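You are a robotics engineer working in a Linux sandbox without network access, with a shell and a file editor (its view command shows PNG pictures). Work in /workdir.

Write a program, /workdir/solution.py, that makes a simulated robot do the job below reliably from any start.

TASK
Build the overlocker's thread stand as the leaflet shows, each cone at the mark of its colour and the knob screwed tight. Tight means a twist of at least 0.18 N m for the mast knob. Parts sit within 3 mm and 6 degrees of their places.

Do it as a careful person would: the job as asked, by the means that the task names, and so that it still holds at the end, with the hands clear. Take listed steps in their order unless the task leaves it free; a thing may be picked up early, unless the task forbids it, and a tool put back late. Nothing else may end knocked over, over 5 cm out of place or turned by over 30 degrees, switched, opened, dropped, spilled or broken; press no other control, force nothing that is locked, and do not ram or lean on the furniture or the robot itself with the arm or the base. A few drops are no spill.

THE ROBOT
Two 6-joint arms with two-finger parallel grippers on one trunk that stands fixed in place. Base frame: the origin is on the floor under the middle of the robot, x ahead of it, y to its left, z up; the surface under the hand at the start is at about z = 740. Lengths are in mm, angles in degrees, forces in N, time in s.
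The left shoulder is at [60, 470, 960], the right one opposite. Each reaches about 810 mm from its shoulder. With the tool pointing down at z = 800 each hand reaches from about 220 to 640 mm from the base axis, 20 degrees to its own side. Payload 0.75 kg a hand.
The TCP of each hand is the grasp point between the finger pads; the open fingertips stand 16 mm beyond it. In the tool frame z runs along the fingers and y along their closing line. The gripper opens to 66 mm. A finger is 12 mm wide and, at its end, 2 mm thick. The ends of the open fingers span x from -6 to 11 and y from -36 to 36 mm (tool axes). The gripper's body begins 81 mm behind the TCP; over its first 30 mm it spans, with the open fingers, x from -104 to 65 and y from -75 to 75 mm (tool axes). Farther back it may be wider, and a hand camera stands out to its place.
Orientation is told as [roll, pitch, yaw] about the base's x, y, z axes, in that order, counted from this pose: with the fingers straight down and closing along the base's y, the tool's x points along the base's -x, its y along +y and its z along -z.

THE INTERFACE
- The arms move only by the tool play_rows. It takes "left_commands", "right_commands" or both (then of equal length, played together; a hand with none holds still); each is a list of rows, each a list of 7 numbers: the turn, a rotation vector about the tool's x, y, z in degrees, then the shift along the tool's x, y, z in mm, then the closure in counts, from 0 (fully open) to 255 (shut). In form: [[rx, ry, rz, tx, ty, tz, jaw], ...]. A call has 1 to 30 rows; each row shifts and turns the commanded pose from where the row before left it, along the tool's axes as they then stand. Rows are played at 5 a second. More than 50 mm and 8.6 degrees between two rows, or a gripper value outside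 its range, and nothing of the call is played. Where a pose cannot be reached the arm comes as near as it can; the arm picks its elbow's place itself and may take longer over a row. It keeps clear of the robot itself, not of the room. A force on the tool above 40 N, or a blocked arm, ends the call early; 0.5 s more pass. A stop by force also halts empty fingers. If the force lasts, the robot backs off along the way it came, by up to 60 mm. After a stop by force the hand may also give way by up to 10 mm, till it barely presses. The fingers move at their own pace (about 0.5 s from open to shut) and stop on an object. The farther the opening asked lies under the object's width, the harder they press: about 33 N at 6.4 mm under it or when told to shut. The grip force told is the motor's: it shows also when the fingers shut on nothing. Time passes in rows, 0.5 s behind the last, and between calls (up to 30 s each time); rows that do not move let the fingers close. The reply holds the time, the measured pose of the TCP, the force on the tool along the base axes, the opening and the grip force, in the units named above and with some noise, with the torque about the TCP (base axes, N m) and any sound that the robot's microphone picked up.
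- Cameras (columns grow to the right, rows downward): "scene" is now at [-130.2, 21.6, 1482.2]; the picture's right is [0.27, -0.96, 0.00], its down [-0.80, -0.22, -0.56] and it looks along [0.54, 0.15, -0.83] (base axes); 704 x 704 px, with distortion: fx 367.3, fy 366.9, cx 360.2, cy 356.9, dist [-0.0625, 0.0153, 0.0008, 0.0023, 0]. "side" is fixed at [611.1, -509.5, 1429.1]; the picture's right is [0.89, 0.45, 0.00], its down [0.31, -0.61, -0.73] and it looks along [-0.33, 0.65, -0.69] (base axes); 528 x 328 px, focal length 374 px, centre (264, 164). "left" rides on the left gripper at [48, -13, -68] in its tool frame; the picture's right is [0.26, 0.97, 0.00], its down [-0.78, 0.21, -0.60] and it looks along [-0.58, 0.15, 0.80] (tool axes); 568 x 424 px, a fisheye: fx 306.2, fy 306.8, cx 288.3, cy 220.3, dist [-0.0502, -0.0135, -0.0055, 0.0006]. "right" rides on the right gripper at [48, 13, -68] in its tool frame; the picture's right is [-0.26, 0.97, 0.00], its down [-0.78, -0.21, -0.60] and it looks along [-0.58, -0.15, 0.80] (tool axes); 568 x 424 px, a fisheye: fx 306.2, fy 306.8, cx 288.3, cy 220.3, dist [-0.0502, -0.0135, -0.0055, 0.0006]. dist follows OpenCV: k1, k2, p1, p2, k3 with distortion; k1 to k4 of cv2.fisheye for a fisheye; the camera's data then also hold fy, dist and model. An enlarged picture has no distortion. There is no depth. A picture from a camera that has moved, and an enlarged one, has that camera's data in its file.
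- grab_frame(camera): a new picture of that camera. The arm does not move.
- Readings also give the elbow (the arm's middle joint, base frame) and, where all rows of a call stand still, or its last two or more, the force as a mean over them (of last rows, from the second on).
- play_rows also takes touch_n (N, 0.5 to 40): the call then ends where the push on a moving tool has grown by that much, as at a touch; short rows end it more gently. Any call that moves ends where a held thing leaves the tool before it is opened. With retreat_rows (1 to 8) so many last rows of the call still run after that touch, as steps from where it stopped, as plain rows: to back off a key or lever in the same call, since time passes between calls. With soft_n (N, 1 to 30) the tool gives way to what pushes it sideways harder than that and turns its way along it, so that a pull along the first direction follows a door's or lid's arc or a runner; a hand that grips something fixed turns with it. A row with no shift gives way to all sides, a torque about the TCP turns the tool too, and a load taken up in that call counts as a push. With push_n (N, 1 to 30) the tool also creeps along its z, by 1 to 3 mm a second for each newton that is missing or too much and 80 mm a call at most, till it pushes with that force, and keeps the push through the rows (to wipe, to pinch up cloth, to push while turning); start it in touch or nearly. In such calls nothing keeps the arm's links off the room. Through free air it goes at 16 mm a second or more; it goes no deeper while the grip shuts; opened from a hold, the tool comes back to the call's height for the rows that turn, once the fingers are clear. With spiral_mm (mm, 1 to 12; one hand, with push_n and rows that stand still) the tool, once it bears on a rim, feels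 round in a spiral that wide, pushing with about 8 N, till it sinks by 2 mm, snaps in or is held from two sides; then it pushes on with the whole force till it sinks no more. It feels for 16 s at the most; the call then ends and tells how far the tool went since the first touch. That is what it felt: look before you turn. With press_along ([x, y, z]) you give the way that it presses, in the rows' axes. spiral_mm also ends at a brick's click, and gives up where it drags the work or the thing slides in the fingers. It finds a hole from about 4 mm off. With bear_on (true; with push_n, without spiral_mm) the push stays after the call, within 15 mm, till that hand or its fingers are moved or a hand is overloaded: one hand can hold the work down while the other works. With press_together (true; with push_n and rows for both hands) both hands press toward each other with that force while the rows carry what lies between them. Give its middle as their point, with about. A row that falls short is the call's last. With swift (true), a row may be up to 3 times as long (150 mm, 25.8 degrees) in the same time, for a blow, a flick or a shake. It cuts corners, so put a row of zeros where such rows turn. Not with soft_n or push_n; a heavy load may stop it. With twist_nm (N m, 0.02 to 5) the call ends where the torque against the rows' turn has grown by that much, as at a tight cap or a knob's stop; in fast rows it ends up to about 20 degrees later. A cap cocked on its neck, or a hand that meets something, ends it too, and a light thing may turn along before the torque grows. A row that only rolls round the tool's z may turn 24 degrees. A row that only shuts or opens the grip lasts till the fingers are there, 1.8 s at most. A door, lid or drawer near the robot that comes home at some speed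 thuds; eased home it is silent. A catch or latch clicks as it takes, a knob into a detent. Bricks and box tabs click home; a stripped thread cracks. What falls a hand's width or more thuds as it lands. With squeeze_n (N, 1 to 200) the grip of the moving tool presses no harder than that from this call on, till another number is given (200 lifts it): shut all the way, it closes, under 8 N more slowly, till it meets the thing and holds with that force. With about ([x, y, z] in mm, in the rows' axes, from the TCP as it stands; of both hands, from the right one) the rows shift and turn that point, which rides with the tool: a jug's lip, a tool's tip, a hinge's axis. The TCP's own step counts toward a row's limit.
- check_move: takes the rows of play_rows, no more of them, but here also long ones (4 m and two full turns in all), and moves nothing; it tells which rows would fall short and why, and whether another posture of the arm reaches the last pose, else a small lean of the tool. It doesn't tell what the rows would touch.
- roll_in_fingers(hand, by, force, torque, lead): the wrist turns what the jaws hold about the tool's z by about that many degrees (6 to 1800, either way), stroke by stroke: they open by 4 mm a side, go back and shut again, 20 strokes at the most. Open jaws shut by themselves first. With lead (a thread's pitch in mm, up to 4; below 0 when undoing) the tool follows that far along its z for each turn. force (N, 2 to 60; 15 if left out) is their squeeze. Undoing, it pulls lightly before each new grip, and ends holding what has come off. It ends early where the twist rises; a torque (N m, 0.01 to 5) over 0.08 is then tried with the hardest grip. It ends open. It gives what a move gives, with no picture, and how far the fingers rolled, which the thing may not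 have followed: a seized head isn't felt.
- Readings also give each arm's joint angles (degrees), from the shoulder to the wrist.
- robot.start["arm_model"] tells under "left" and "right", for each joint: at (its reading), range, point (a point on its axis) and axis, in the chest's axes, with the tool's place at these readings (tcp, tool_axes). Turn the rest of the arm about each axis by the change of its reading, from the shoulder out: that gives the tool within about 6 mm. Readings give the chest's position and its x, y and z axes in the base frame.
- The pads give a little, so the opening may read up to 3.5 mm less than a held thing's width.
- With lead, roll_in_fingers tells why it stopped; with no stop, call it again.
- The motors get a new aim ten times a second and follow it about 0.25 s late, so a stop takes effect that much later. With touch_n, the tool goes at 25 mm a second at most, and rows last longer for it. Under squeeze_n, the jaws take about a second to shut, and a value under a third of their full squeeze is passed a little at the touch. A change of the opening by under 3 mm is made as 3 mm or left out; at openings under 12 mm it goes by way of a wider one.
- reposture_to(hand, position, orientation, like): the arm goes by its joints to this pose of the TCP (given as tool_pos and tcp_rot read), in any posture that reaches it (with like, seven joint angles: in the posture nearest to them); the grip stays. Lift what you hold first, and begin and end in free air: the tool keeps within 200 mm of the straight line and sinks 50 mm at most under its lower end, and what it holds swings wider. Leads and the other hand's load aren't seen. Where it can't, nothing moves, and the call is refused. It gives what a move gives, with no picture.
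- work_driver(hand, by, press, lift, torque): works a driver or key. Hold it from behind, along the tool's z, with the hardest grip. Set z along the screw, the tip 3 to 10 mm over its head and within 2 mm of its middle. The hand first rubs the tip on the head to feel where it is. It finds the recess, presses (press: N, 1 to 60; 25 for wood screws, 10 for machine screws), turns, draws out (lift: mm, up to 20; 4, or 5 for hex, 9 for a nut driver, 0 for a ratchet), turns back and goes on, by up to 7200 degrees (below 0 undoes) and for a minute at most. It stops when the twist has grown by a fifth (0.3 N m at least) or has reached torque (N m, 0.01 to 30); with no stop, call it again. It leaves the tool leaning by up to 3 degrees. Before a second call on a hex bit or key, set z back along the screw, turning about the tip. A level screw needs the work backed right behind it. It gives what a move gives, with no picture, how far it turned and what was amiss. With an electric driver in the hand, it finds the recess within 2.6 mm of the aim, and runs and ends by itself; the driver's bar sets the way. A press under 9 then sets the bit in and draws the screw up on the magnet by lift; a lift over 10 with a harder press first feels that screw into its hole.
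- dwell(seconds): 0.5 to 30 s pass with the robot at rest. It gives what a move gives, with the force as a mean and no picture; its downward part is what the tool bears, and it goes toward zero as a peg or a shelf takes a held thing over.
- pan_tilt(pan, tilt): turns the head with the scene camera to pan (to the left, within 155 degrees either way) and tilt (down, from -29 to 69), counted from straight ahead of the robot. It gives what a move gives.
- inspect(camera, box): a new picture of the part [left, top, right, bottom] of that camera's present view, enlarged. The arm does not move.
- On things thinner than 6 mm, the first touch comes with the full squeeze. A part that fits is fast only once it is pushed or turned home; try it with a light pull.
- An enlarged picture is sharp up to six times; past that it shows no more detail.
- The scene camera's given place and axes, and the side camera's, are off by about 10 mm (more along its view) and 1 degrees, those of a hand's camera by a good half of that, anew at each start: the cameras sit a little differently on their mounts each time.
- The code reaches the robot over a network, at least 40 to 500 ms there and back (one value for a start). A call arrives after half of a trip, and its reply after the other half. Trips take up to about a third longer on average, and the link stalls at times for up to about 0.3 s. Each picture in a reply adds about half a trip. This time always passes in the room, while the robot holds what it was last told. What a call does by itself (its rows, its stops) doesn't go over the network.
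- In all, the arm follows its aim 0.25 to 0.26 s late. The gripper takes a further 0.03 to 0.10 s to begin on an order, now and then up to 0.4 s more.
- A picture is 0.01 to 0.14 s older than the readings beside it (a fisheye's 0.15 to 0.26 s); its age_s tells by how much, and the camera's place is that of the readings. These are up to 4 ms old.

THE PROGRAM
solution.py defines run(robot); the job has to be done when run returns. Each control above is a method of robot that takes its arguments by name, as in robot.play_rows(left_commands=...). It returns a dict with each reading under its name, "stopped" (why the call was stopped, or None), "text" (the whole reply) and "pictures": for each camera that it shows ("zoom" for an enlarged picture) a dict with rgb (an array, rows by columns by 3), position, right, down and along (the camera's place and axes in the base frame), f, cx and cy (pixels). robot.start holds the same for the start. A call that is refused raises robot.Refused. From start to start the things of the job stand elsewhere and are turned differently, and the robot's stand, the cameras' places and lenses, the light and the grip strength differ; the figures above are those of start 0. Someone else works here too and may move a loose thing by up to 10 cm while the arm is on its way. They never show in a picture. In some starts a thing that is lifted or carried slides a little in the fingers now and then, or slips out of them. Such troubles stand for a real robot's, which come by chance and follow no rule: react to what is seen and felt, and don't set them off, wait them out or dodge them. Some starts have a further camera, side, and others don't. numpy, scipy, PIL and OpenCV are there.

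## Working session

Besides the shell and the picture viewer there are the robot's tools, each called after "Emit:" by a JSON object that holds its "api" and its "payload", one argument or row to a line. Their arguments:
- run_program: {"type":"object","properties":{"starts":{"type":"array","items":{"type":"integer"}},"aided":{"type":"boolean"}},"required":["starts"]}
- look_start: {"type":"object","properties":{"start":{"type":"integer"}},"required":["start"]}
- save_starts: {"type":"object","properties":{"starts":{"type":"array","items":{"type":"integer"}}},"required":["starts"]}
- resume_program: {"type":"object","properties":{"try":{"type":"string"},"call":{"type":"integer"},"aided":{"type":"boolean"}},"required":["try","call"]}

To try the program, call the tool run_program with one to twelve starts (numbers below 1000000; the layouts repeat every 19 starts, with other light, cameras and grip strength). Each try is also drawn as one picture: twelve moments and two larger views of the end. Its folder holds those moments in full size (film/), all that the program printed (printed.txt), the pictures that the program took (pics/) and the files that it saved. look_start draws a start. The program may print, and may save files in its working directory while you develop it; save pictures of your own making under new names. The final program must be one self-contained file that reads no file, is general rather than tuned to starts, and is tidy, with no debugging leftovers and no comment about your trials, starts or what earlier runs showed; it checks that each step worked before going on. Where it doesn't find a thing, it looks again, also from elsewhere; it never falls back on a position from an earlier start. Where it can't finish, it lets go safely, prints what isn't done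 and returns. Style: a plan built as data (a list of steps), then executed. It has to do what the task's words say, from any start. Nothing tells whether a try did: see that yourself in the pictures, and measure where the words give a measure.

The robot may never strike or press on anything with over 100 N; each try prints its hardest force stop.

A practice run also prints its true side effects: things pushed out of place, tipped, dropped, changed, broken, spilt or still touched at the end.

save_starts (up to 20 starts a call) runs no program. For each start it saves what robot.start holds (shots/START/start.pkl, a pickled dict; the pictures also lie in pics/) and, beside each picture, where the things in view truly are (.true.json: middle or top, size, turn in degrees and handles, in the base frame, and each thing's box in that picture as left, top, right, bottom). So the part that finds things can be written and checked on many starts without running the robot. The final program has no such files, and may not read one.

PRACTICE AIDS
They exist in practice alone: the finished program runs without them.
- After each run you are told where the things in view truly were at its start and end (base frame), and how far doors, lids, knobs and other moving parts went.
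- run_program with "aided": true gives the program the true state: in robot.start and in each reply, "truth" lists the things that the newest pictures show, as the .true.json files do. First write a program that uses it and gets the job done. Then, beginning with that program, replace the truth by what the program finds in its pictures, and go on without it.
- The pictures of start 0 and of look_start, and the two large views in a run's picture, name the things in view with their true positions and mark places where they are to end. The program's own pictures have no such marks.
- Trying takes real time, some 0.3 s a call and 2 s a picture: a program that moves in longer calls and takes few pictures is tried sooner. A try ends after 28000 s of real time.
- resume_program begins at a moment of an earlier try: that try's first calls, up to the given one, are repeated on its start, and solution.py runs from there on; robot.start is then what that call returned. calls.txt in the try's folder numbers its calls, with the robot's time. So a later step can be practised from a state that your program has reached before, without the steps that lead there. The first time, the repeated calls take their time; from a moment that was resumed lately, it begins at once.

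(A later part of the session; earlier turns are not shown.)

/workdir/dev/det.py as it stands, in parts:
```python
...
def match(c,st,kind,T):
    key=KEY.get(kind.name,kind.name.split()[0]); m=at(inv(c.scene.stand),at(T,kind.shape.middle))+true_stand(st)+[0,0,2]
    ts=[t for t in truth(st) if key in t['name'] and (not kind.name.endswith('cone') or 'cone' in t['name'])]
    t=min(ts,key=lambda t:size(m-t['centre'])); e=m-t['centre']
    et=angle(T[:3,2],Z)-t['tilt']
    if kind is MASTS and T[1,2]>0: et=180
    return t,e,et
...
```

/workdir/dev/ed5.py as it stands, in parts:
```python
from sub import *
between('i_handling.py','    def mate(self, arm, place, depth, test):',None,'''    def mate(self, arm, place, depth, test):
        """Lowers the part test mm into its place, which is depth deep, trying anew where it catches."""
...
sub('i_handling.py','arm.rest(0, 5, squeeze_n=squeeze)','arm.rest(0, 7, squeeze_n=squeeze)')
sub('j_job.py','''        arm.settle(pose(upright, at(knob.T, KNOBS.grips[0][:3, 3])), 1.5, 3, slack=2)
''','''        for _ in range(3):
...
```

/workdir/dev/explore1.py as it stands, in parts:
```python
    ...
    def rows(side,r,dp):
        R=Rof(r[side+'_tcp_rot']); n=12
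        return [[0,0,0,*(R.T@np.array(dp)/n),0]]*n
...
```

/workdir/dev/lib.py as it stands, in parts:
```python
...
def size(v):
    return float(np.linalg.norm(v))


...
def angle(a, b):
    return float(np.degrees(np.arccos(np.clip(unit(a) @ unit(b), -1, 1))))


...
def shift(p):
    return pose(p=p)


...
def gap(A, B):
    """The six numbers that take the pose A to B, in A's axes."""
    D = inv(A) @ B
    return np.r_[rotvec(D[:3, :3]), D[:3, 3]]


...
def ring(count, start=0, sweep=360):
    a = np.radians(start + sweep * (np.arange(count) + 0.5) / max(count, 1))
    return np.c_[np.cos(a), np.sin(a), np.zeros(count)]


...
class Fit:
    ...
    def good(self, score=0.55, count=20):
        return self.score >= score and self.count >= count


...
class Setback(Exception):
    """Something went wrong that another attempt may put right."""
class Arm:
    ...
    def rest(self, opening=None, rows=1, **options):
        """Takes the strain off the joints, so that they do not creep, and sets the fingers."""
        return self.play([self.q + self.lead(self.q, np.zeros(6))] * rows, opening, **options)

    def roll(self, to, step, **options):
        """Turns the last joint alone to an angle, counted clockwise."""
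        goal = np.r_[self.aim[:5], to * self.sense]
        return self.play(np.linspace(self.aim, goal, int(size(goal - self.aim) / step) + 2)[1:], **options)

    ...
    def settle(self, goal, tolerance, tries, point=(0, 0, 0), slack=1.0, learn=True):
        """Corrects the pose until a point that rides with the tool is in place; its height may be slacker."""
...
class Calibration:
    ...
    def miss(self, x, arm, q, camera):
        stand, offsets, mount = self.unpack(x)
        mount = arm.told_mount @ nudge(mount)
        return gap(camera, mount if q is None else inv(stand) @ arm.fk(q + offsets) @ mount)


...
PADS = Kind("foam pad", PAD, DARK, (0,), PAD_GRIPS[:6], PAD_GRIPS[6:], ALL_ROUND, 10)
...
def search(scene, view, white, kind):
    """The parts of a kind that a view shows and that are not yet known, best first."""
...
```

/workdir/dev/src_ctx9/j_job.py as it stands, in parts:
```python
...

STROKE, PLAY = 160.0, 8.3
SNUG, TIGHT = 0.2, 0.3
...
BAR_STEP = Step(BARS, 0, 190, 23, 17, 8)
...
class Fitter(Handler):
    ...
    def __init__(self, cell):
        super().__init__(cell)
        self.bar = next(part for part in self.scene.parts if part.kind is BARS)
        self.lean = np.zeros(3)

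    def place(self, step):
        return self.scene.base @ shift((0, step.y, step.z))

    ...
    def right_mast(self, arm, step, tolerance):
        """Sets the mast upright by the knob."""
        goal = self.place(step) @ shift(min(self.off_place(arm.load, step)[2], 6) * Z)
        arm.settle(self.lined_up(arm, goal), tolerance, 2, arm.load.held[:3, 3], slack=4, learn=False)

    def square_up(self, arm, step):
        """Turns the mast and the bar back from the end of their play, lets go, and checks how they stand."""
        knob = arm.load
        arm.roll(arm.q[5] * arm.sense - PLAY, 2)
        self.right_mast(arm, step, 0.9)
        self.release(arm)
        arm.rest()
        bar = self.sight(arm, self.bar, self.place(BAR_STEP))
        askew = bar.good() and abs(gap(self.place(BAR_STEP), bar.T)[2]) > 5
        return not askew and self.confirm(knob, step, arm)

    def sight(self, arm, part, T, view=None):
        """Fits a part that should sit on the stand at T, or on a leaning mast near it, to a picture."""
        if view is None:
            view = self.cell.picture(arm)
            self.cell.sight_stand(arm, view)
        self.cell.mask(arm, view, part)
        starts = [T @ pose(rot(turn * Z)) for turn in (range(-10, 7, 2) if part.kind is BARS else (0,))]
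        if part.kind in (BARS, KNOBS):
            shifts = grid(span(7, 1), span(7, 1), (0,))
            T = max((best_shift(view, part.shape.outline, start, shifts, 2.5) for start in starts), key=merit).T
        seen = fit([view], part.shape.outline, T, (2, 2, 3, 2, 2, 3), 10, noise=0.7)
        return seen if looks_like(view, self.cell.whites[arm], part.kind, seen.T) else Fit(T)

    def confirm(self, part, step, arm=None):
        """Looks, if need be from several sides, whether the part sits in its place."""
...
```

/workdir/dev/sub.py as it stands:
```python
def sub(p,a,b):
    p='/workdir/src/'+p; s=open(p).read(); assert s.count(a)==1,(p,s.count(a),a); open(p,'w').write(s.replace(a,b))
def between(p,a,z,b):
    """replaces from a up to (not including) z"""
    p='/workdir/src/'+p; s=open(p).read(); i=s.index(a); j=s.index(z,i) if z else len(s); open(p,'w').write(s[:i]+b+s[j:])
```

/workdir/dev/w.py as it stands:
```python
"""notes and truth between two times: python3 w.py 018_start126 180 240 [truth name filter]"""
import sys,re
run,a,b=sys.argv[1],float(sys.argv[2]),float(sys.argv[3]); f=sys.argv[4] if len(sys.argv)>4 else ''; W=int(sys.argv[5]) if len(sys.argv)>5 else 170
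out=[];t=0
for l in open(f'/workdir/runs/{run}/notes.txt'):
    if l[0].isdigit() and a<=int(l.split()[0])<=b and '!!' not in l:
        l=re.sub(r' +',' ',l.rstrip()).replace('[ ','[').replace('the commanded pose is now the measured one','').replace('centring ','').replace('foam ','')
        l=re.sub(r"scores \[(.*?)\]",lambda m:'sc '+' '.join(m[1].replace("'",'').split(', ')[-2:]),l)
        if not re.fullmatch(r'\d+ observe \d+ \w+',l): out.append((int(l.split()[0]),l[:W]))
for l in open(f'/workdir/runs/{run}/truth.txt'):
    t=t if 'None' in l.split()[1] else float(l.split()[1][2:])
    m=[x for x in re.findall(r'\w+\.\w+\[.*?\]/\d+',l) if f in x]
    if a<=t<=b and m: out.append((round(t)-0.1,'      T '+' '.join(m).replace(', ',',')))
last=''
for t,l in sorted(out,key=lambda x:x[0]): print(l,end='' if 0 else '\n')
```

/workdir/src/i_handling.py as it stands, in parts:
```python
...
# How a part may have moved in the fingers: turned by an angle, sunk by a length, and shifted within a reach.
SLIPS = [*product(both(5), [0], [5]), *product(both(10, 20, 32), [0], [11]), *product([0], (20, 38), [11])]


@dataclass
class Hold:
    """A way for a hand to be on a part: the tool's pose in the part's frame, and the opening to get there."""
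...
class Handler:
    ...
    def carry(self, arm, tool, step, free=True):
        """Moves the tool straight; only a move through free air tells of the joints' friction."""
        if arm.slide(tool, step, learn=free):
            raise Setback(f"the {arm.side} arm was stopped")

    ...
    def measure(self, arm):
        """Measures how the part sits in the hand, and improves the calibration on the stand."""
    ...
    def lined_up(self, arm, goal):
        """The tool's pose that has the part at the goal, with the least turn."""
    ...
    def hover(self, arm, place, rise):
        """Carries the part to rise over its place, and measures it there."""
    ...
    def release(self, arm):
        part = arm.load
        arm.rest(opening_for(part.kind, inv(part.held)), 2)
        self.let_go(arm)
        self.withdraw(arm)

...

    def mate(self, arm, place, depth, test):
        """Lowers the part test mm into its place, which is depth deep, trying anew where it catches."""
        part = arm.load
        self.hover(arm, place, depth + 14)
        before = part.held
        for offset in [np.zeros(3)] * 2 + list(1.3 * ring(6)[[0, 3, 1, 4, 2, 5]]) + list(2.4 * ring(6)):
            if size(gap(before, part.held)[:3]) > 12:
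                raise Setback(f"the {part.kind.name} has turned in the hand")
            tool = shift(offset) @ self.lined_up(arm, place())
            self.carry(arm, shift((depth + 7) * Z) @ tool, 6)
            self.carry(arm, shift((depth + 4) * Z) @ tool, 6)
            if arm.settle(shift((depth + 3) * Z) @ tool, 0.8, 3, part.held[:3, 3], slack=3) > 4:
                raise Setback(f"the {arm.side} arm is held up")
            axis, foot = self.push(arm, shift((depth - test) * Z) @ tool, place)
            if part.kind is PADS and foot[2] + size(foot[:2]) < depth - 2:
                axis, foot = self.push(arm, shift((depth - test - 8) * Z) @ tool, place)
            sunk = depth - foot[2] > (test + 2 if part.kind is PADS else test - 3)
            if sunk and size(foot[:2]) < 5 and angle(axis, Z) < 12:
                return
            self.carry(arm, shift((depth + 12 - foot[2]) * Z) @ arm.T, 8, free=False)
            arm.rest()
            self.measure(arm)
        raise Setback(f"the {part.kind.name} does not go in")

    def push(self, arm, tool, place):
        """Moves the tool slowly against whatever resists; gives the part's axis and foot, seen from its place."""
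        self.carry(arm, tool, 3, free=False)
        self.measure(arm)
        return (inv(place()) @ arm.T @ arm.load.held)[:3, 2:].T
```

```bash
cd /workdir/dev; python3 t47.py 030 | tail -n +15 | sed 's/  */ /g; s/\[ /[/g' | cut -c1-260;  python3 w.py 030_start204 262 286 pad | cut -c1-170; python3 w.py 030_start199 222 262 pad | cut -c1-170
```

```text
right success at [0. 0. 57.1] [0.5 0.6 1.9]
199 left 30 42.0 1 [1.2 0.1 68.4] [1. -0.6 69.5] [2.4 1.4 70.1] [0.2 -0.2 69. ] [0.3 0.8 64.3]
199 left 10 42.8 1 [0.6 -0.9 65. ] [0.2 0. 55.2]
199 right 30 43.3 1 [1.7 3. 68.8] [1.6 0.9 68.7] [2.6 2.6 68.6] [0.1 0.6 66.8] [-0.3 -0.2 55.7]
200 left 30 42.0 1 [0.1 -0.1 63.3] [0.1 0. 55.8]
200 right 40 43.2 1 [0.1 0.1 66.1] [0. 0.7 58.5]
200 right 20 42.0 1 [0.1 0.2 68. ] [0.2 -0.1 64.7] [0.5 0. 55.2]
200 right 10 42.8 1 [0.8 0.9 65.2] [0.9 1.4 59.7]
201 left 20 42.9 1 [0.1 -0.1 64.6] [0.6 -0.1 56.7]
201 left 20 41.9 1 [0.4 -0.6 65.9] [-0.3 0.6 59.2]
202 left 30 43.3 1 [-1.1 0. 69. ] [-1.4 -1.1 68. ] [0. 0.1 61.8]
202 right 30 43.5 1 [0.7 -1.1 69.2] [-0.1 -2.2 69.3] [1.4 -0.6 68.3] [-0.8 -1.2 69.3] [-0.5 -0.4 64.6] [0.2 0.8 60.5] [-0.1 -0.6 67.4] [-0.7 -0.5 65.7] [-0.7 -0.4 56.5]
203 left 20 42.5 1 [0. 0.2 63.4] [-0.1 -0.2 55.9]
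203 left 40 43.6 1 [-0.4 0.2 61.1] [-0.2 0.2 55.4]
203 left 40 42.5 1 [0.1 0.6 62.5] [0.7 0. 55.4]
204 left 30 43.5 1 [2.2 0.4 69.3] [1.2 1.2 69.2] [2.4 0.7 69.6] [-0.7 -0.6 62.9] [-0.1 -0.9 57.1]
204 left 0 43.5 1 [1.7 0. 68.9] [-0.1 0.4 63.6] [0.1 0.6 56.2]
204 right 30 42.5 1 [-0.1 0.9 67.7] [-0.1 0.8 68.2] [0.7 0.7 68.5] [-0.6 -0.3 65.9] [-0.6 -0.2 55.7]
205 left 10 43.3 1 [0.1 -0.6 66.6] [-0.5 0.1 55.2]
205 left 20 41.9 1 [0.2 -0.7 69.6] [0.1 -0.8 63.7]
206 right 30 41.8 0 [0.7 1.2 68.1] [-0.4 2.6 69. ] [0.3 2.8 67.6] [-1.6 1.4 69.2]
206 right 30 42.8 0 [-0.3 2.5 69.3] [-0. 1.1 69. ] [1.8 2. 69.9] [-0.8 1.5 69.7] [0.1 1. 67.5] [0. 0.8 67.7]
206 right 30 43.2 1 [-0.5 -0.4 61.7] [-0.4 -0.5 56.1]
207 left 20 43.4 1 [0.2 -0.6 63.8] [0.3 -0.3 55.7]
207 left 20 42.3 1 [-0.1 0.8 60.3] [-0.2 0.6 55.4]
208 left 30 43.1 1 [-0. 0.4 60.6] [0.1 0.7 58.8]
208 left 20 43.3 1 [-0.2 0.2 62.9] [-0.1 0.1 55.5]
208 right 40 43.1 1 [1.5 0.7 68.8] [0. -0.1 67.2] [0.2 -0.4 55.4]
209 left 20 43.6 1 [-0.2 0.7 62.6] [-0.2 0.6 56.9]
209 right 30 42.9 1 [0.3 -0.1 61.3] [0.7 0.4 57. ]
225 right 30 42.2 1 [-0.7 -0.2 63.3] [0.4 -0.9 57.5]
      T foa.pad[460,280,851]/4
262 slide 8 by 13 err [-0.2 -0.1 1.1] q [0 0 -2 -3 4 -1] F [-2 -1 -8]
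      T foa.pad[460,281,851]/4
263 measure 35 pad w 43.50 moved [1.1 1.2 1.2 0.2 -0.1 -0.6] sc 0.87/55 0.93/83 stand 0.93/83 [0.4 0.2 0.5] at [2.3 125.7 83.6]
      T foa.pad[461,280,845]/5
265 slide 6 by 7 err [0.9 1. 0.2] q [-2 0 0 2 0 -6] F [-14 3 1]
      T foa.pad[460,279,842]/5
266 slide 6 by 3 err [0. 0.1 0. ] q [0 1 -2 -2 2 2] F [3 0 5]
      T foa.pad[460,279,837]/4
268 slide 3 by 12 err [0.5 -0.4 6.6] q [-1 -7 -2 0 8 1] F [0 2 15]
268 measure 36 pad w 44.00 moved [0.1 -1. 0.2 0.1 0.1 -0.7] sc 0.89/54 0.91/74 stand 0.91/74 [1.2 0.1 0.3] at [2.4 123.7 69.6]
      T foa.pad[462,279,849]/3
270 slide 8 by 12 err [0.3 -0.3 -0.1] q [1 1 -1 -2 0 2] F [1 0 -8]
      T foa.pad[462,279,850]/3
271 measure 37 pad w 43.50 moved [0.1 -0.3 0.2 -0. -0.1 -0.1] sc 0.91/54 0.93/81 stand 0.93/81 [-0.1 -0. 0.8] at [4.7 124.5 82.8]
      T foa.pad[457,278,845]/5
273 slide 6 by 8 err [-0.4 0.1 -0.1] q [1 -1 0 -3 -1 5] F [3 -1 4]
      T foa.pad[457,278,842]/5
274 slide 6 by 3 err [0.3 0.2 -0.2] q [0 1 -1 -1 1 0] F [2 0 5]
      T foa.pad[457,278,830]/5
      T foa.pad[457,278,829]/5
276 slide 3 by 12 err [-0.1 0. -0.3] q [-1 0 2 4 -2 -4] F [-1 1 4]
276 measure 38 pad w 52.50 moved [0.1 0.3 0.1 0.4 -0.2 -0.8] sc 0.87/54 0.90/71 stand 0.90/71 [0.8 0.5 0.2] at [-0.7 122.4 62.9]
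      T foa.pad[458,277,824]/5
278 slide 3 by 8 err [0.4 -0.3 1.8] q [-1 -3 2 4 -2 -3] F [3 1 5]
278 measure 39 pad w 53.20 moved [0.1 0.4 0.1 0.1 0. -0.1] sc 0.89/55 0.93/70 stand 0.93/70 [0.8 0.2 0.1] at [-0.1 122.1 57.1]
      T foa.pad[458,277,783]/4
280 slide 12 by 45 err [-0.3 -1.1 4.3] q [1 -6 1 -1 3 -3] F [-12 6 11]
      T foa.pad[459,277,783]/3
282 STOP left stopped in row 5 (left hand): the force on the tool passed its limit at 40 N (the readings are from after the stop); 
282 slide 4 by 14 err [0.9 -1.7 13.2] q [2 -18 0 -7 9 -9] F [-3 1 5]
      T foa.pad[458,278,767]/0
285 slide 8 by 20 err [5.4 -0.3 4.1] q [-2 -3 -2 9 -5 -1] F [8 -2 -9]
222 observe 34 left target [0.5 -0.3 0. -0.5 -2.3 -0.5]
      T foa.pad[374,-74,754]/0
224 slide 20 by 58 err [0.6 0.7 2.4] q [-1 -3 1 0 2 -2] F [-13 17 5]
      T foa.pad[369,-95,753]/0
225 slide 30 by 7 err [0.4 -0.3 0.7] q [0 -1 1 0 -1 2] F [-11 12 4]
227 slide 5 by 11 err [-0.1 -0.5 -0.4] q [0 0 1 2 -3 -3] F [-15 18 4]
229 picked True pad w 36.10 grip 0.10
230 slide 12 by 35 err [0.5 0.5 -3.8] q [0 4 -1 -2 -2 1] F [2 -3 -7]
237 PRINT pad: the pad does not show in the hand
241 slide 8 by 20 err [0.1 1.5 -2.2] q [-2 -1 6 0 -6 0] F [-1 1 -8]
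246 sight 36 pad 0.00/0 [0. 0. 0. 0. 0. 0.]
252 sight 37 pad 0.00/0 [0. 0. 0. 0. 0. 0.]
262 sight 38 pad 0.00/0 [0. 0. 0. 0. 0. 0.]
262 confirm False pad
```

```bash
cd /workdir/dev; cat > t67.py <<'E'
import re,glob,numpy as np,sys
np.set_printoptions(precision=1,suppress=True)
for d in sorted(sum((glob.glob('/workdir/runs/'+p+'*') for p in sys.argv[1:]),[])):
    run=d.split('/')[-1]; cur=None; prev=''; rows=[]
    for l in open(d+'/notes.txt'):
        m=re.match(r'\d+ PLAN (.*?) (\S+) (left|right) from',l)
        if m: cur=dict(k=m[1],y=float(m[2]),side=m[3],at=[]); rows.append(cur)
        m=re.match(r'\d+ measure \d+ .* at \[(.*?)\]',l)
        if m and cur and re.search(r'slide 3 by',prev): cur['at'].append(np.array(m[1].split(),float)-[0,cur['y'],0])
        prev=l
    for r in rows:
        if len(r['at'])>1 and 'pad' not in r['k']: print(run[-3:],r['k'][-6:],r['side'][0],*[re.sub(' +',' ',str(a)).replace('[ ','[') for a in r['at']])
E
python3 t67.py 027 028 029 030; sed -n 95,200p ../src/d_arm.py
```

```text
175 mast l [2.4 3.2 29.2] [-4.3 2.7 23.4]
176 mast l [2.9 -3.1 29.8] [0.5 -0.5 22.1]
178 mast l [2.6 -1.5 29. ] [1. -1.2 29. ] [2.5 -0.2 29.9] [0.4 -2.6 29.4] [0.8 -1.5 29.1] [1. -2.2 28.8] [1.2 -1.5 29.2] [7. -2.1 29.2] [2.8 -0.6 24.4]
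178 de bar l [2.1 -3.3 200.7] [2.2 -2.8 199.4] [1.3 0.4 196.6]
178 knob l [2.4 -2.6 211.1] [-0.1 -1.3 207.9]
179 de bar l [1.7 -0.6 211.8] [-0.4 -0.1 196.1]
180 insert r [0.2 -0.4 65.4] [1.5 1. 68.7] [1.3 0.1 63. ]
180 de bar l [1.5 -2.3 202. ] [-0.1 -1. 191.5]
180 knob l [2.1 0.3 214. ] [1.5 0. 208.8]
181 insert r [2.8 2.1 66.9] [0.5 0.5 63.2]
181 n cone l [0.9 0.8 65.1] [1. 0.6 63.5]
181 knob l [3.6 0.7 213.3] [2.7 1.1 213.3] [3. 1.3 213.3] [0.8 0.2 207.9]
183 de bar l [2. 0.3 210.7] [-0.9 -1. 196.8]
184 d cone l [-0.1 1.5 65.1] [-0.2 1.1 62.7]
185 mast l [5.7 -3.4 28.7] [-3.5 2.1 21.7]
185 de bar l [0.9 0.9 202.1] [0.8 1.3 197.7]
186 insert r [2.1 1.1 69.5] [0.4 0.4 66.7]
186 mast l [1.4 -4.3 28.3] [-1. -2.3 21.6]
176 de bar l [2.1 -3.2 200.8] [3. -2.4 201.1] [5.1 -3.1 212.1] [-1.1 -0.9 194.5]
176 knob l [3.4 -1.3 213.5] [0.9 -1.3 208.3]
180 insert r [0.3 0.5 66. ] [0.2 -0.4 61.5]
180 insert r [0.8 0.6 65.5] [0.4 -0.1 64.8]
180 n cone l [3.7 -0.9 65.1] [0.6 0.8 64.6]
180 e cone l [2.2 -1.2 68.7] [1.1 0.9 63.3]
180 knob l [1.8 -1.4 213.5] [0.4 -0.2 209.2]
181 insert r [1.9 2.7 68.8] [0.7 1.1 62.9]
181 mast l [0.5 0.9 28. ] [1.2 0.3 22.7]
184 mast l [-0.4 2.2 31.2] [0.2 2.3 30.6] [0.9 1.7 21.9]
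184 de bar l [0.7 2.5 200.7] [2.4 0.5 200.3] [3.2 1.7 200.3] [-0.7 0.8 200.7] [4.3 2.3 212.1] [0. 0.1 195.4]
188 de bar l [1.5 0.1 199.7] [3.1 0.4 211.8] [2.5 2.5 200. ] [1.1 0.5 210.9] [2.1 1.7 211.5] [0.2 0.1 200. ] [2.5 2.1 211.6] [1.2 -1.1 196.9]
188 knob l [1.4 -1.6 211.7] [0.5 -1. 208.3]
191 mast l [4.1 -0.9 29.8] [2.9 -1.8 29.9] [0.5 1.5 21. ]
191 de bar l [1.2 -0.7 200.6] [0.1 0.4 194.3]
192 e cone l [0.1 -0.9 67.6] [-0.8 0. 62.8]
193 knob l [3.2 -3.2 211.8] [0.9 -0.8 209. ]
195 insert r [-0. 0.2 65.8] [0.1 0.6 63.8]
195 mast l [8.5 -4.9 29.5] [0.2 0. 24.1]
196 knob l [1.2 -5.7 213.2] [-1.6 -1.3 209. ]
197 knob l [-0.4 -1.8 213. ] [-1.9 -1.8 212.7] [0.2 0.3 207.2]
199 insert l [2.3 -1.9 70.3] [0.2 -0.2 64.2]
199 insert r [1.3 1.3 69. ] [1. 0.2 63.3]
201 insert l [2.5 -0.9 70.5] [0.4 0.6 62.3]
202 mast l [2.9 -4.3 29.8] [0.8 -2.4 29.9] [0.8 -3.1 29.5] [0.1 -2.5 29.6] [0.7 -1.1 29.5] [-0.5 -1.8 29.3] [-0.1 -1.1 29.6] [2.2 -1.1 22.7]
202 de bar l [1.1 -0.7 201.3] [0.6 -0.4 197.1]
204 insert r [-1. 2. 69.5] [-0.5 -0.1 62.4]
205 mast l [2.9 -2.1 29.9] [-2.8 -0.2 21.1]
206 mast l [4.1 -2. 29.9] [0.1 0.1 23.7]
206 knob l [1.9 -0.2 210.6] [0.3 0.1 208.9]
207 mast l [4.8 -1.4 30.4] [4.2 0.1 30.4] [3.7 0.2 30.5] [2. -1.9 30.7] [5.6 2.2 31.1] [1.3 -2.2 31.7] [-1.4 1.8 23.9]
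225 de bar l [2.1 -0.2 201.6] [-0. -0.9 195.9]
225 knob l [2.1 -3.4 212.3] [2. -3.1 211.9] [2.9 -2.1 211.6] [-0.4 -3.8 212.1] [0.4 -0.9 209.4]
        """The forearm and the gripper, given as balls in the tool's frame, at these joint angles."""
        elbow, wrist, T = self.skeleton(q)
        return np.vstack([np.c_[np.linspace(wrist, elbow, 7), np.full(7, 42)],
                          np.c_[at(T, gripper[:, :3]), gripper[:, 3]]])

    def play(self, aims, opening=None, **options):
        """Plays one row towards each aim, given in joint angles as the motors read them."""
        self.opening = self.opening if opening is None else opening
        jaw = int(round(255 * (1 - np.clip(self.opening / OPEN, 0, 1))))
        last, rows = self.aim, []
        for aim in aims:
            step = gap(self.fk(last), self.fk(aim))
            most = 23.9 if np.allclose(last[:5], aim[:5]) else 8.2
            pieces = int(max(size(step[:3]) / most, size(step[3:]) / 48)) + 1
            poses = [self.fk(q) for q in np.linspace(last, aim, pieces + 1)]
            rows += [[*map(float, gap(a, b).round(5)), jaw] for a, b in zip(poses, poses[1:])]
            last = aim
        self.aim = np.array(last)
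        for first in range(0, len(rows), 30):
            self.order(self.robot.play_rows, **{self.side + "_commands": rows[first:first + 30]}, **options)
            if self.reply["stopped"] or "out of reach" in self.reply["text"]:
                self.forget_aim()
                return self.reply["stopped"] or "out of reach"
        return None

    def find_aim(self):
        """In free air, gives the motors a known aim again."""
        position, turns = self.reply[self.side + "_tool_pos"], self.reply[self.side + "_tcp_rot"]
        self.read(self.reply)
        self.aim, self.lost, self.bias = self.q.copy(), False, np.zeros(6)
        with suppress(Setback):
            self.order(self.robot.reposture_to, hand=self.side, position=position, orientation=turns,
                       like=self.reply[self.side + "_joint angles"])

    def forget_aim(self):
        self.aim, self.lost = self.q.copy(), True

    def lead(self, q, motion):
        """How far the aim has to run ahead of each joint, against gravity and friction, to make this motion."""
        def energy(angles):
            elbow, wrist, T = self.skeleton(angles)
            return np.degrees(elbow[2] + 2 * wrist[2] + T[2, 3]) / 1000

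        torque = jacobian(energy, q)[1]
        friction = FRICTION + [0, 0.42 * abs(torque[1]), 0, 0, 0, 0]
        return self.bias + DROOP * torque + friction * np.clip(motion / 0.04, -1, 1)

    def follow(self, path, opening=None, learn=True, **options):
        """Runs through true joint angles, a row for each, and learns from how far it falls short."""
        path = np.array(path) - self.offsets
        motions = np.diff(np.vstack([self.q, path]), axis=0)
        aims = [q + self.lead(q, motion) for q, motion in zip(path, motions)]
        stopped = self.play(aims + aims[-1:], opening, **options)
        if learn and not stopped:
            miss = size(gap(self.fk(path[-1]), self.fk(self.q)))
            self.bias = self.bias + (path[-1] - self.q) * 0.7 / max(1, miss / 4)
        return stopped

    def rest(self, opening=None, rows=1, **options):
        """Takes the strain off the joints, so that they do not creep, and sets the fingers."""
        return self.play([self.q + self.lead(self.q, np.zeros(6))] * rows, opening, **options)

    def roll(self, to, step, **options):
        """Turns the last joint alone to an angle, counted clockwise."""
        goal = np.r_[self.aim[:5], to * self.sense]
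        return self.play(np.linspace(self.aim, goal, int(size(goal - self.aim) / step) + 2)[1:], **options)

    def straight(self, goal, step=30.0, start=None):
        """Joint angles along the straight way to a pose, or None where it leaves the reach."""
        path = [self.joints if start is None else start]
        T = self.fk(path[0])
        way = gap(T, goal)
        count = int(max(size(way[3:]) / step, size(way[:3]) / min(6.0, step / 2))) + 1
        for k in range(1, count + 1):
            q = self.ik(between(T, goal, k / count), care=0.5 * (k == count))
            if q is None or np.abs(q - path[-1]).max() > 30:
                return None
            path.append(q)
        return path[1:]

    def sweep(self, start, end, step=42.0):
        """Joint angles along the straight way between two postures, eased at both ends."""
        poses = [self.fk(q) for q in np.linspace(start, end, 9)]
        ways = np.array([gap(a, b) for a, b in zip(poses, poses[1:])])
        rows = 8 * max(np.linalg.norm(ways[:, 3:], axis=1).max() / step,
                       np.linalg.norm(ways[:, :3], axis=1).max() / 7.2, np.abs(end - start).max() / 100)
        speeds = np.r_[0.5, np.ones(int(rows)), 0.5]
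        return [start + (end - start) * share for share in np.cumsum(speeds) / speeds.sum()]

    def slide(self, goal, step=30.0, learn=True):
        """Moves the tool straight to a pose."""
        path = self.straight(goal, step)
        if path is None:
            raise Setback(f"the {self.side} arm cannot reach its goal")
        return self.follow(path, learn=learn)

    def settle(self, goal, tolerance, tries, point=(0, 0, 0), slack=1.0, learn=True):
        """Corrects the pose until a point that rides with the tool is in place; its height may be slacker."""
        miss, stopped = np.inf, None
        for attempt in range(tries + 1):
            before, miss = miss, size((at(goal, point) - at(self.T, point)) / (1, 1, slack))
            if miss < tolerance or attempt == tries or stopped or miss > max(5, 0.8 * before):
                return miss
            stopped = self.slide(goal, learn=learn)
```

```bash
cd /workdir/runs; for d in 027* 028* 029* 030*; do grep "sight.*guide bar" $d/notes.txt | tail -1 | sed 's/.*\[//; s/\]//' | awk '{printf "%s ", $3}'; done; echo; ls 030_start199; grep -o "guide bar middle [^;]*" 030_start199/*.txt | tail -2
```

```text
-2.3 -3.1 -2. -2. -1.5 -3.6 -2.5 -3.4 -2.7 -2.7 -2.4 -3.3 -4.5 -2.7 -1.9 -3.3 -2.2 -2.8 -1.3 -2.6 -2.2 -1.8 -3.3 -2.7 -3.8 -2.9 -3.4 -2.5 4.4 -3. -3. -3.7 -3. -3. -2.5 -3.6 -2.9 -2.4 -2.6 
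calls.txt
ck00.pkl
ck01.pkl
ck02.pkl
ck03.pkl
ck04.pkl
ck05.pkl
ck06.pkl
ck07.pkl
ck08.pkl
ck09.pkl
ck10.pkl
ck11.pkl
ck12.pkl
ck13.pkl
ck14.pkl
ck15.pkl
film
film.png
notes.txt
ov
pics
printed.txt
solution.py
texts.txt
truth.txt
```

```bash
cd /workdir/dev; python3 - <<'E'
from sub import *
sub('j_job.py','STROKE, PLAY = 160.0, 8.3','STROKE, SOCKET_PLAY = 160.0, 5.3')
sub('j_job.py','''        self.lean = np.zeros(3)
''','''        self.lean, self.back_turn = np.zeros(3), SOCKET_PLAY + 3
''')
between('j_job.py','    def square_up','    def sight(','''    def square_up(self, arm, step):
        """Turns the mast back from the end of its play, so that it and the bar are about as little askew, and lets go."""
        knob = arm.load
        arm.roll(arm.q[5] * arm.sense - self.back_turn, 2)
        self.right_mast(arm, step, 0.9)
        self.release(arm)
        arm.rest()
        bar = self.sight(arm, self.bar, self.place(BAR_STEP))
        askew = gap(self.place(BAR_STEP), bar.T)[2] * bar.good()
        if abs(askew) > 4.5:
            self.back_turn = (SOCKET_PLAY + self.back_turn - askew) / 2
            return False
        return self.confirm(knob, step, arm)

''')
between('i_handling.py','    def mate(','    def push(','''    def mate(self, arm, place, depth, test):
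        """Lowers the part test mm into its place, which is depth deep; if it catches, anew, allowing for the miss."""
        part = arm.load
        self.hover(arm, place, depth + 14)
        before, allowance = part.held, np.zeros(3)
        for aside in SEARCH:
            if size(gap(before, part.held)[:3]) > 12:
                raise Setback(f"the {part.kind.name} has turned in the hand")
            tool = self.lined_up(arm, place() @ shift(aside + allowance))
            self.carry(arm, shift((depth + 7) * Z) @ tool, 6)
            self.carry(arm, shift((depth + 4) * Z) @ tool, 6)
            if arm.settle(shift((depth + 3) * Z) @ tool, 0.8, 3, part.held[:3, 3], slack=3) > 4:
                raise Setback(f"the {arm.side} arm is held up")
            axis, foot = self.push(arm, shift((depth - test) * Z) @ tool, place)
            if part.kind is PADS and foot[2] + size(foot[:2]) < depth - 2:
                axis, foot = self.push(arm, shift((depth - test - 8) * Z) @ tool, place)
            sunk = depth - foot[2] > (test + 2 if part.kind is PADS else test - 3)
            if sunk and size(foot[:2]) < 5 and angle(axis, Z) < 12:
                return
            allowance = np.clip(allowance - np.clip((foot - aside) * (0.5, 0.5, 0), -1.2, 1.2), -2.5, 2.5)
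            self.carry(arm, shift((depth + 12 - foot[2]) * Z) @ arm.T, 8, free=False)
            arm.rest()
            self.measure(arm)
        raise Setback(f"the {part.kind.name} does not go in")

''')
sub('i_handling.py','''SLIPS = [''','''SLIPS = [''')
sub('i_handling.py','''*product([0], (20, 38), [11])]
''','''*product([0], (20, 38), [11])]

# Where a part is aimed, try after try, beside the place in which it is to be fitted.
SEARCH = [*np.zeros((3, 3)), *1.3 * ring(6)[[0, 3, 1, 4, 2, 5]], *2.4 * ring(6)]
''')
E
python3 build.py devrun.py; sed -n 1,200p devrun.py; cat harness.py | sed -n 1,140p
```

```text
import sys; sys.path.insert(0,"/workdir/dev")
def run(robot):
    import harness
    harness.run(robot,globals())
"""Development run: the job with logging and checkpoints. /workdir/dev/opts.py sets RESUME, STOP, HOOK."""
import pickle, os, types, traceback, numpy as np, devlog
class Counter:
    def __init__(s,robot,n): s.robot,s.n,s.start,s.Refused=robot,n,robot.start,robot.Refused; s.truth=None; s.log=open('texts.txt','w'); s.tl=open('truth.txt','w'); s.last={}
    def __getattr__(s,name):
        f=getattr(s.robot,name)
        def g(**k):
            s.n+=1; r=f(**k)
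            if 'truth' in r and r['truth']:
                s.truth=r['truth']; now={(t['name'],tuple(t['centre']),t.get('tilt',0)) for t in s.truth}
                new=[t for t in now if t not in s.last]; s.last.update({t:1 for t in new})
                if new: s.tl.write(f"#{s.n} t={r.get('time')} "+' '.join(f"{n.split()[-2][:3]}.{n.split()[-1]}{[int(x) for x in c]}/{t}" for n,c,t in sorted(new))+'\n'); s.tl.flush()
            if 'text' in r and name!='grab_frame': s.log.write(f"#{s.n} {name} {[(a,b) for a,b in k.items() if 'commands' not in a]} {r['text'][:0]}{[l for l in r['text'].split(chr(10)) if not l.startswith(('left_','right_','chest','head'))]}\n"); s.log.flush()
            return r
        return g
def dump(c,robot,k):
    arms=[{n:v for n,v in a.__dict__.items() if n not in ('robot','load','reply')}|{'reply':{n:v for n,v in a.reply.items() if n!='pictures'}} for a in c.arms]
    cal=c.calibration; i=c.arms.index
    S=dict(n=robot.n,k=k,arms=arms,start={n:v for n,v in robot.start.items() if n!='truth'},whites=[c.whites.get(a) for a in c.arms],stand=c.scene.stand,slid=c.scene.slid,colours=c.scene.colours,
      cal=dict(guess=cal.guess,stand=cal.stand,x=cal.x,sightings=[(i(s[0]),*s[1:]) for s in cal.sightings]),
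      parts=[{n:v for n,v in p.__dict__.items() if n not in('kind','holder')}|{'kind':p.kind.name} for p in c.scene.parts])
    pickle.dump(S,open(f'ck{k:02d}.pkl','wb'))
def load(path,robot,G):
    S=pickle.load(open(path,'rb')); robot.start=S['start']; robot.n=S['n']; c=G['Cell'](robot)
    for a,d,w in zip(c.arms,S['arms'],S['whites']): a.__dict__.update(d); c.whites[a]=w
    c.scene=G['Scene'](S['stand'],S['colours']); c.scene.slid=S.get('slid',np.eye(4)); cal=c.calibration=G['Calibration'](c.arms,S['stand'])
    cal.__dict__.update(S['cal']); cal.sightings=[(c.arms[s[0]],*s[1:]) for s in cal.sightings]
    K={k.name:k for k in G['STOCK']}
    for d in S['parts']:
        p=G['Part'](K[d['kind']]); p.__dict__.update({n:v for n,v in d.items() if n!='kind'}); c.scene.parts.append(p)
    return c,S['k']
def sabotage(c,D,G,O,robot):
    """lets go of loads in mid-travel, to practise the recovery"""
    left=dict(O['DROP']); rng=np.random.default_rng(O['SEED']+int(abs(c.arms[0].shoulder.sum()+robot.start['left_tool_pos'][0])*100)); F=G['Arm'].follow
    def follow(arm,path,opening=None,learn=True,**k):
        key=arm.load and arm.load.kind.name.split()[-1]
        if key and left.get(key,0)>0 and len(path)>5 and not learn and not k and np.linalg.norm(arm.fk(path[-1])[:3,3]-arm.T[:3,3])>70 and arm.fk(path[-1])[2,3]>arm.T[2,3]+20:
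            left[key]-=1; n=int(rng.integers(2,len(path)-1)); F(arm,path[:n],None,False); F(arm,path[n:n+2],min(66,arm.width+14),False); arm.rest(0,3)
            D.note('DROPPED',key,n,'of',len(path),'call',robot.n); arm.forget_aim(); return 'dropped'
        return F(arm,path,opening,learn,**k)
    G['Arm'].follow=follow
def run(robot,G):
    O=dict(RESUME=None,STOP=99,SKIP=(),HOOK=None,DROP={},SEED=0); exec(open('/workdir/dev/opts.py').read(),O)
    robot=Counter(robot,0); k0=0
    if O['RESUME']: c,k0=load('/workdir/runs/'+O['RESUME'],robot,G)
    else: c=G['Cell'](robot)
    D=devlog.attach(c,G); G['print']=lambda *a:D.note('PRINT',*a)
    sabotage(c,D,G,O,robot)
    try:
        if not O['RESUME']: c.prepare(G['STOCK'])
        h=G['Fitter'](c); plan=G['plan_for'](c.scene.colours)
        try:
            for k,step in enumerate(plan):
                if k<k0 or k in O['SKIP']: continue
                dump(c,robot,k); D.note('STEP',k,'call',robot.n)
                if k>=O['STOP']: break
                try: h.perform(step)
                except G['Setback'] as e:
                    if not O['DROP'] or k>=12: raise
                    D.note('GAVE UP',e); print(k,e); h.clear_hands()
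                    lost=[p for p in c.scene.parts if p.kind is step.kind and not p.placed]
                    c.scene.parts.remove(min(lost,key=lambda p:p.sure))
            else: dump(c,robot,15); D.note('STEP',15,'call',robot.n)
        except G['Setback'] as e: D.note('GAVE UP',e); print(e)
        if O['HOOK']: O['HOOK'](c,h,D,G,robot,plan)
        else: h.clear_hands()
    except G['Setback'] as e: D.note('GAVE UP',e); print(e)
    except Exception: D.note(traceback.format_exc()); print(traceback.format_exc()[-600:])
    finally: D.close()
```

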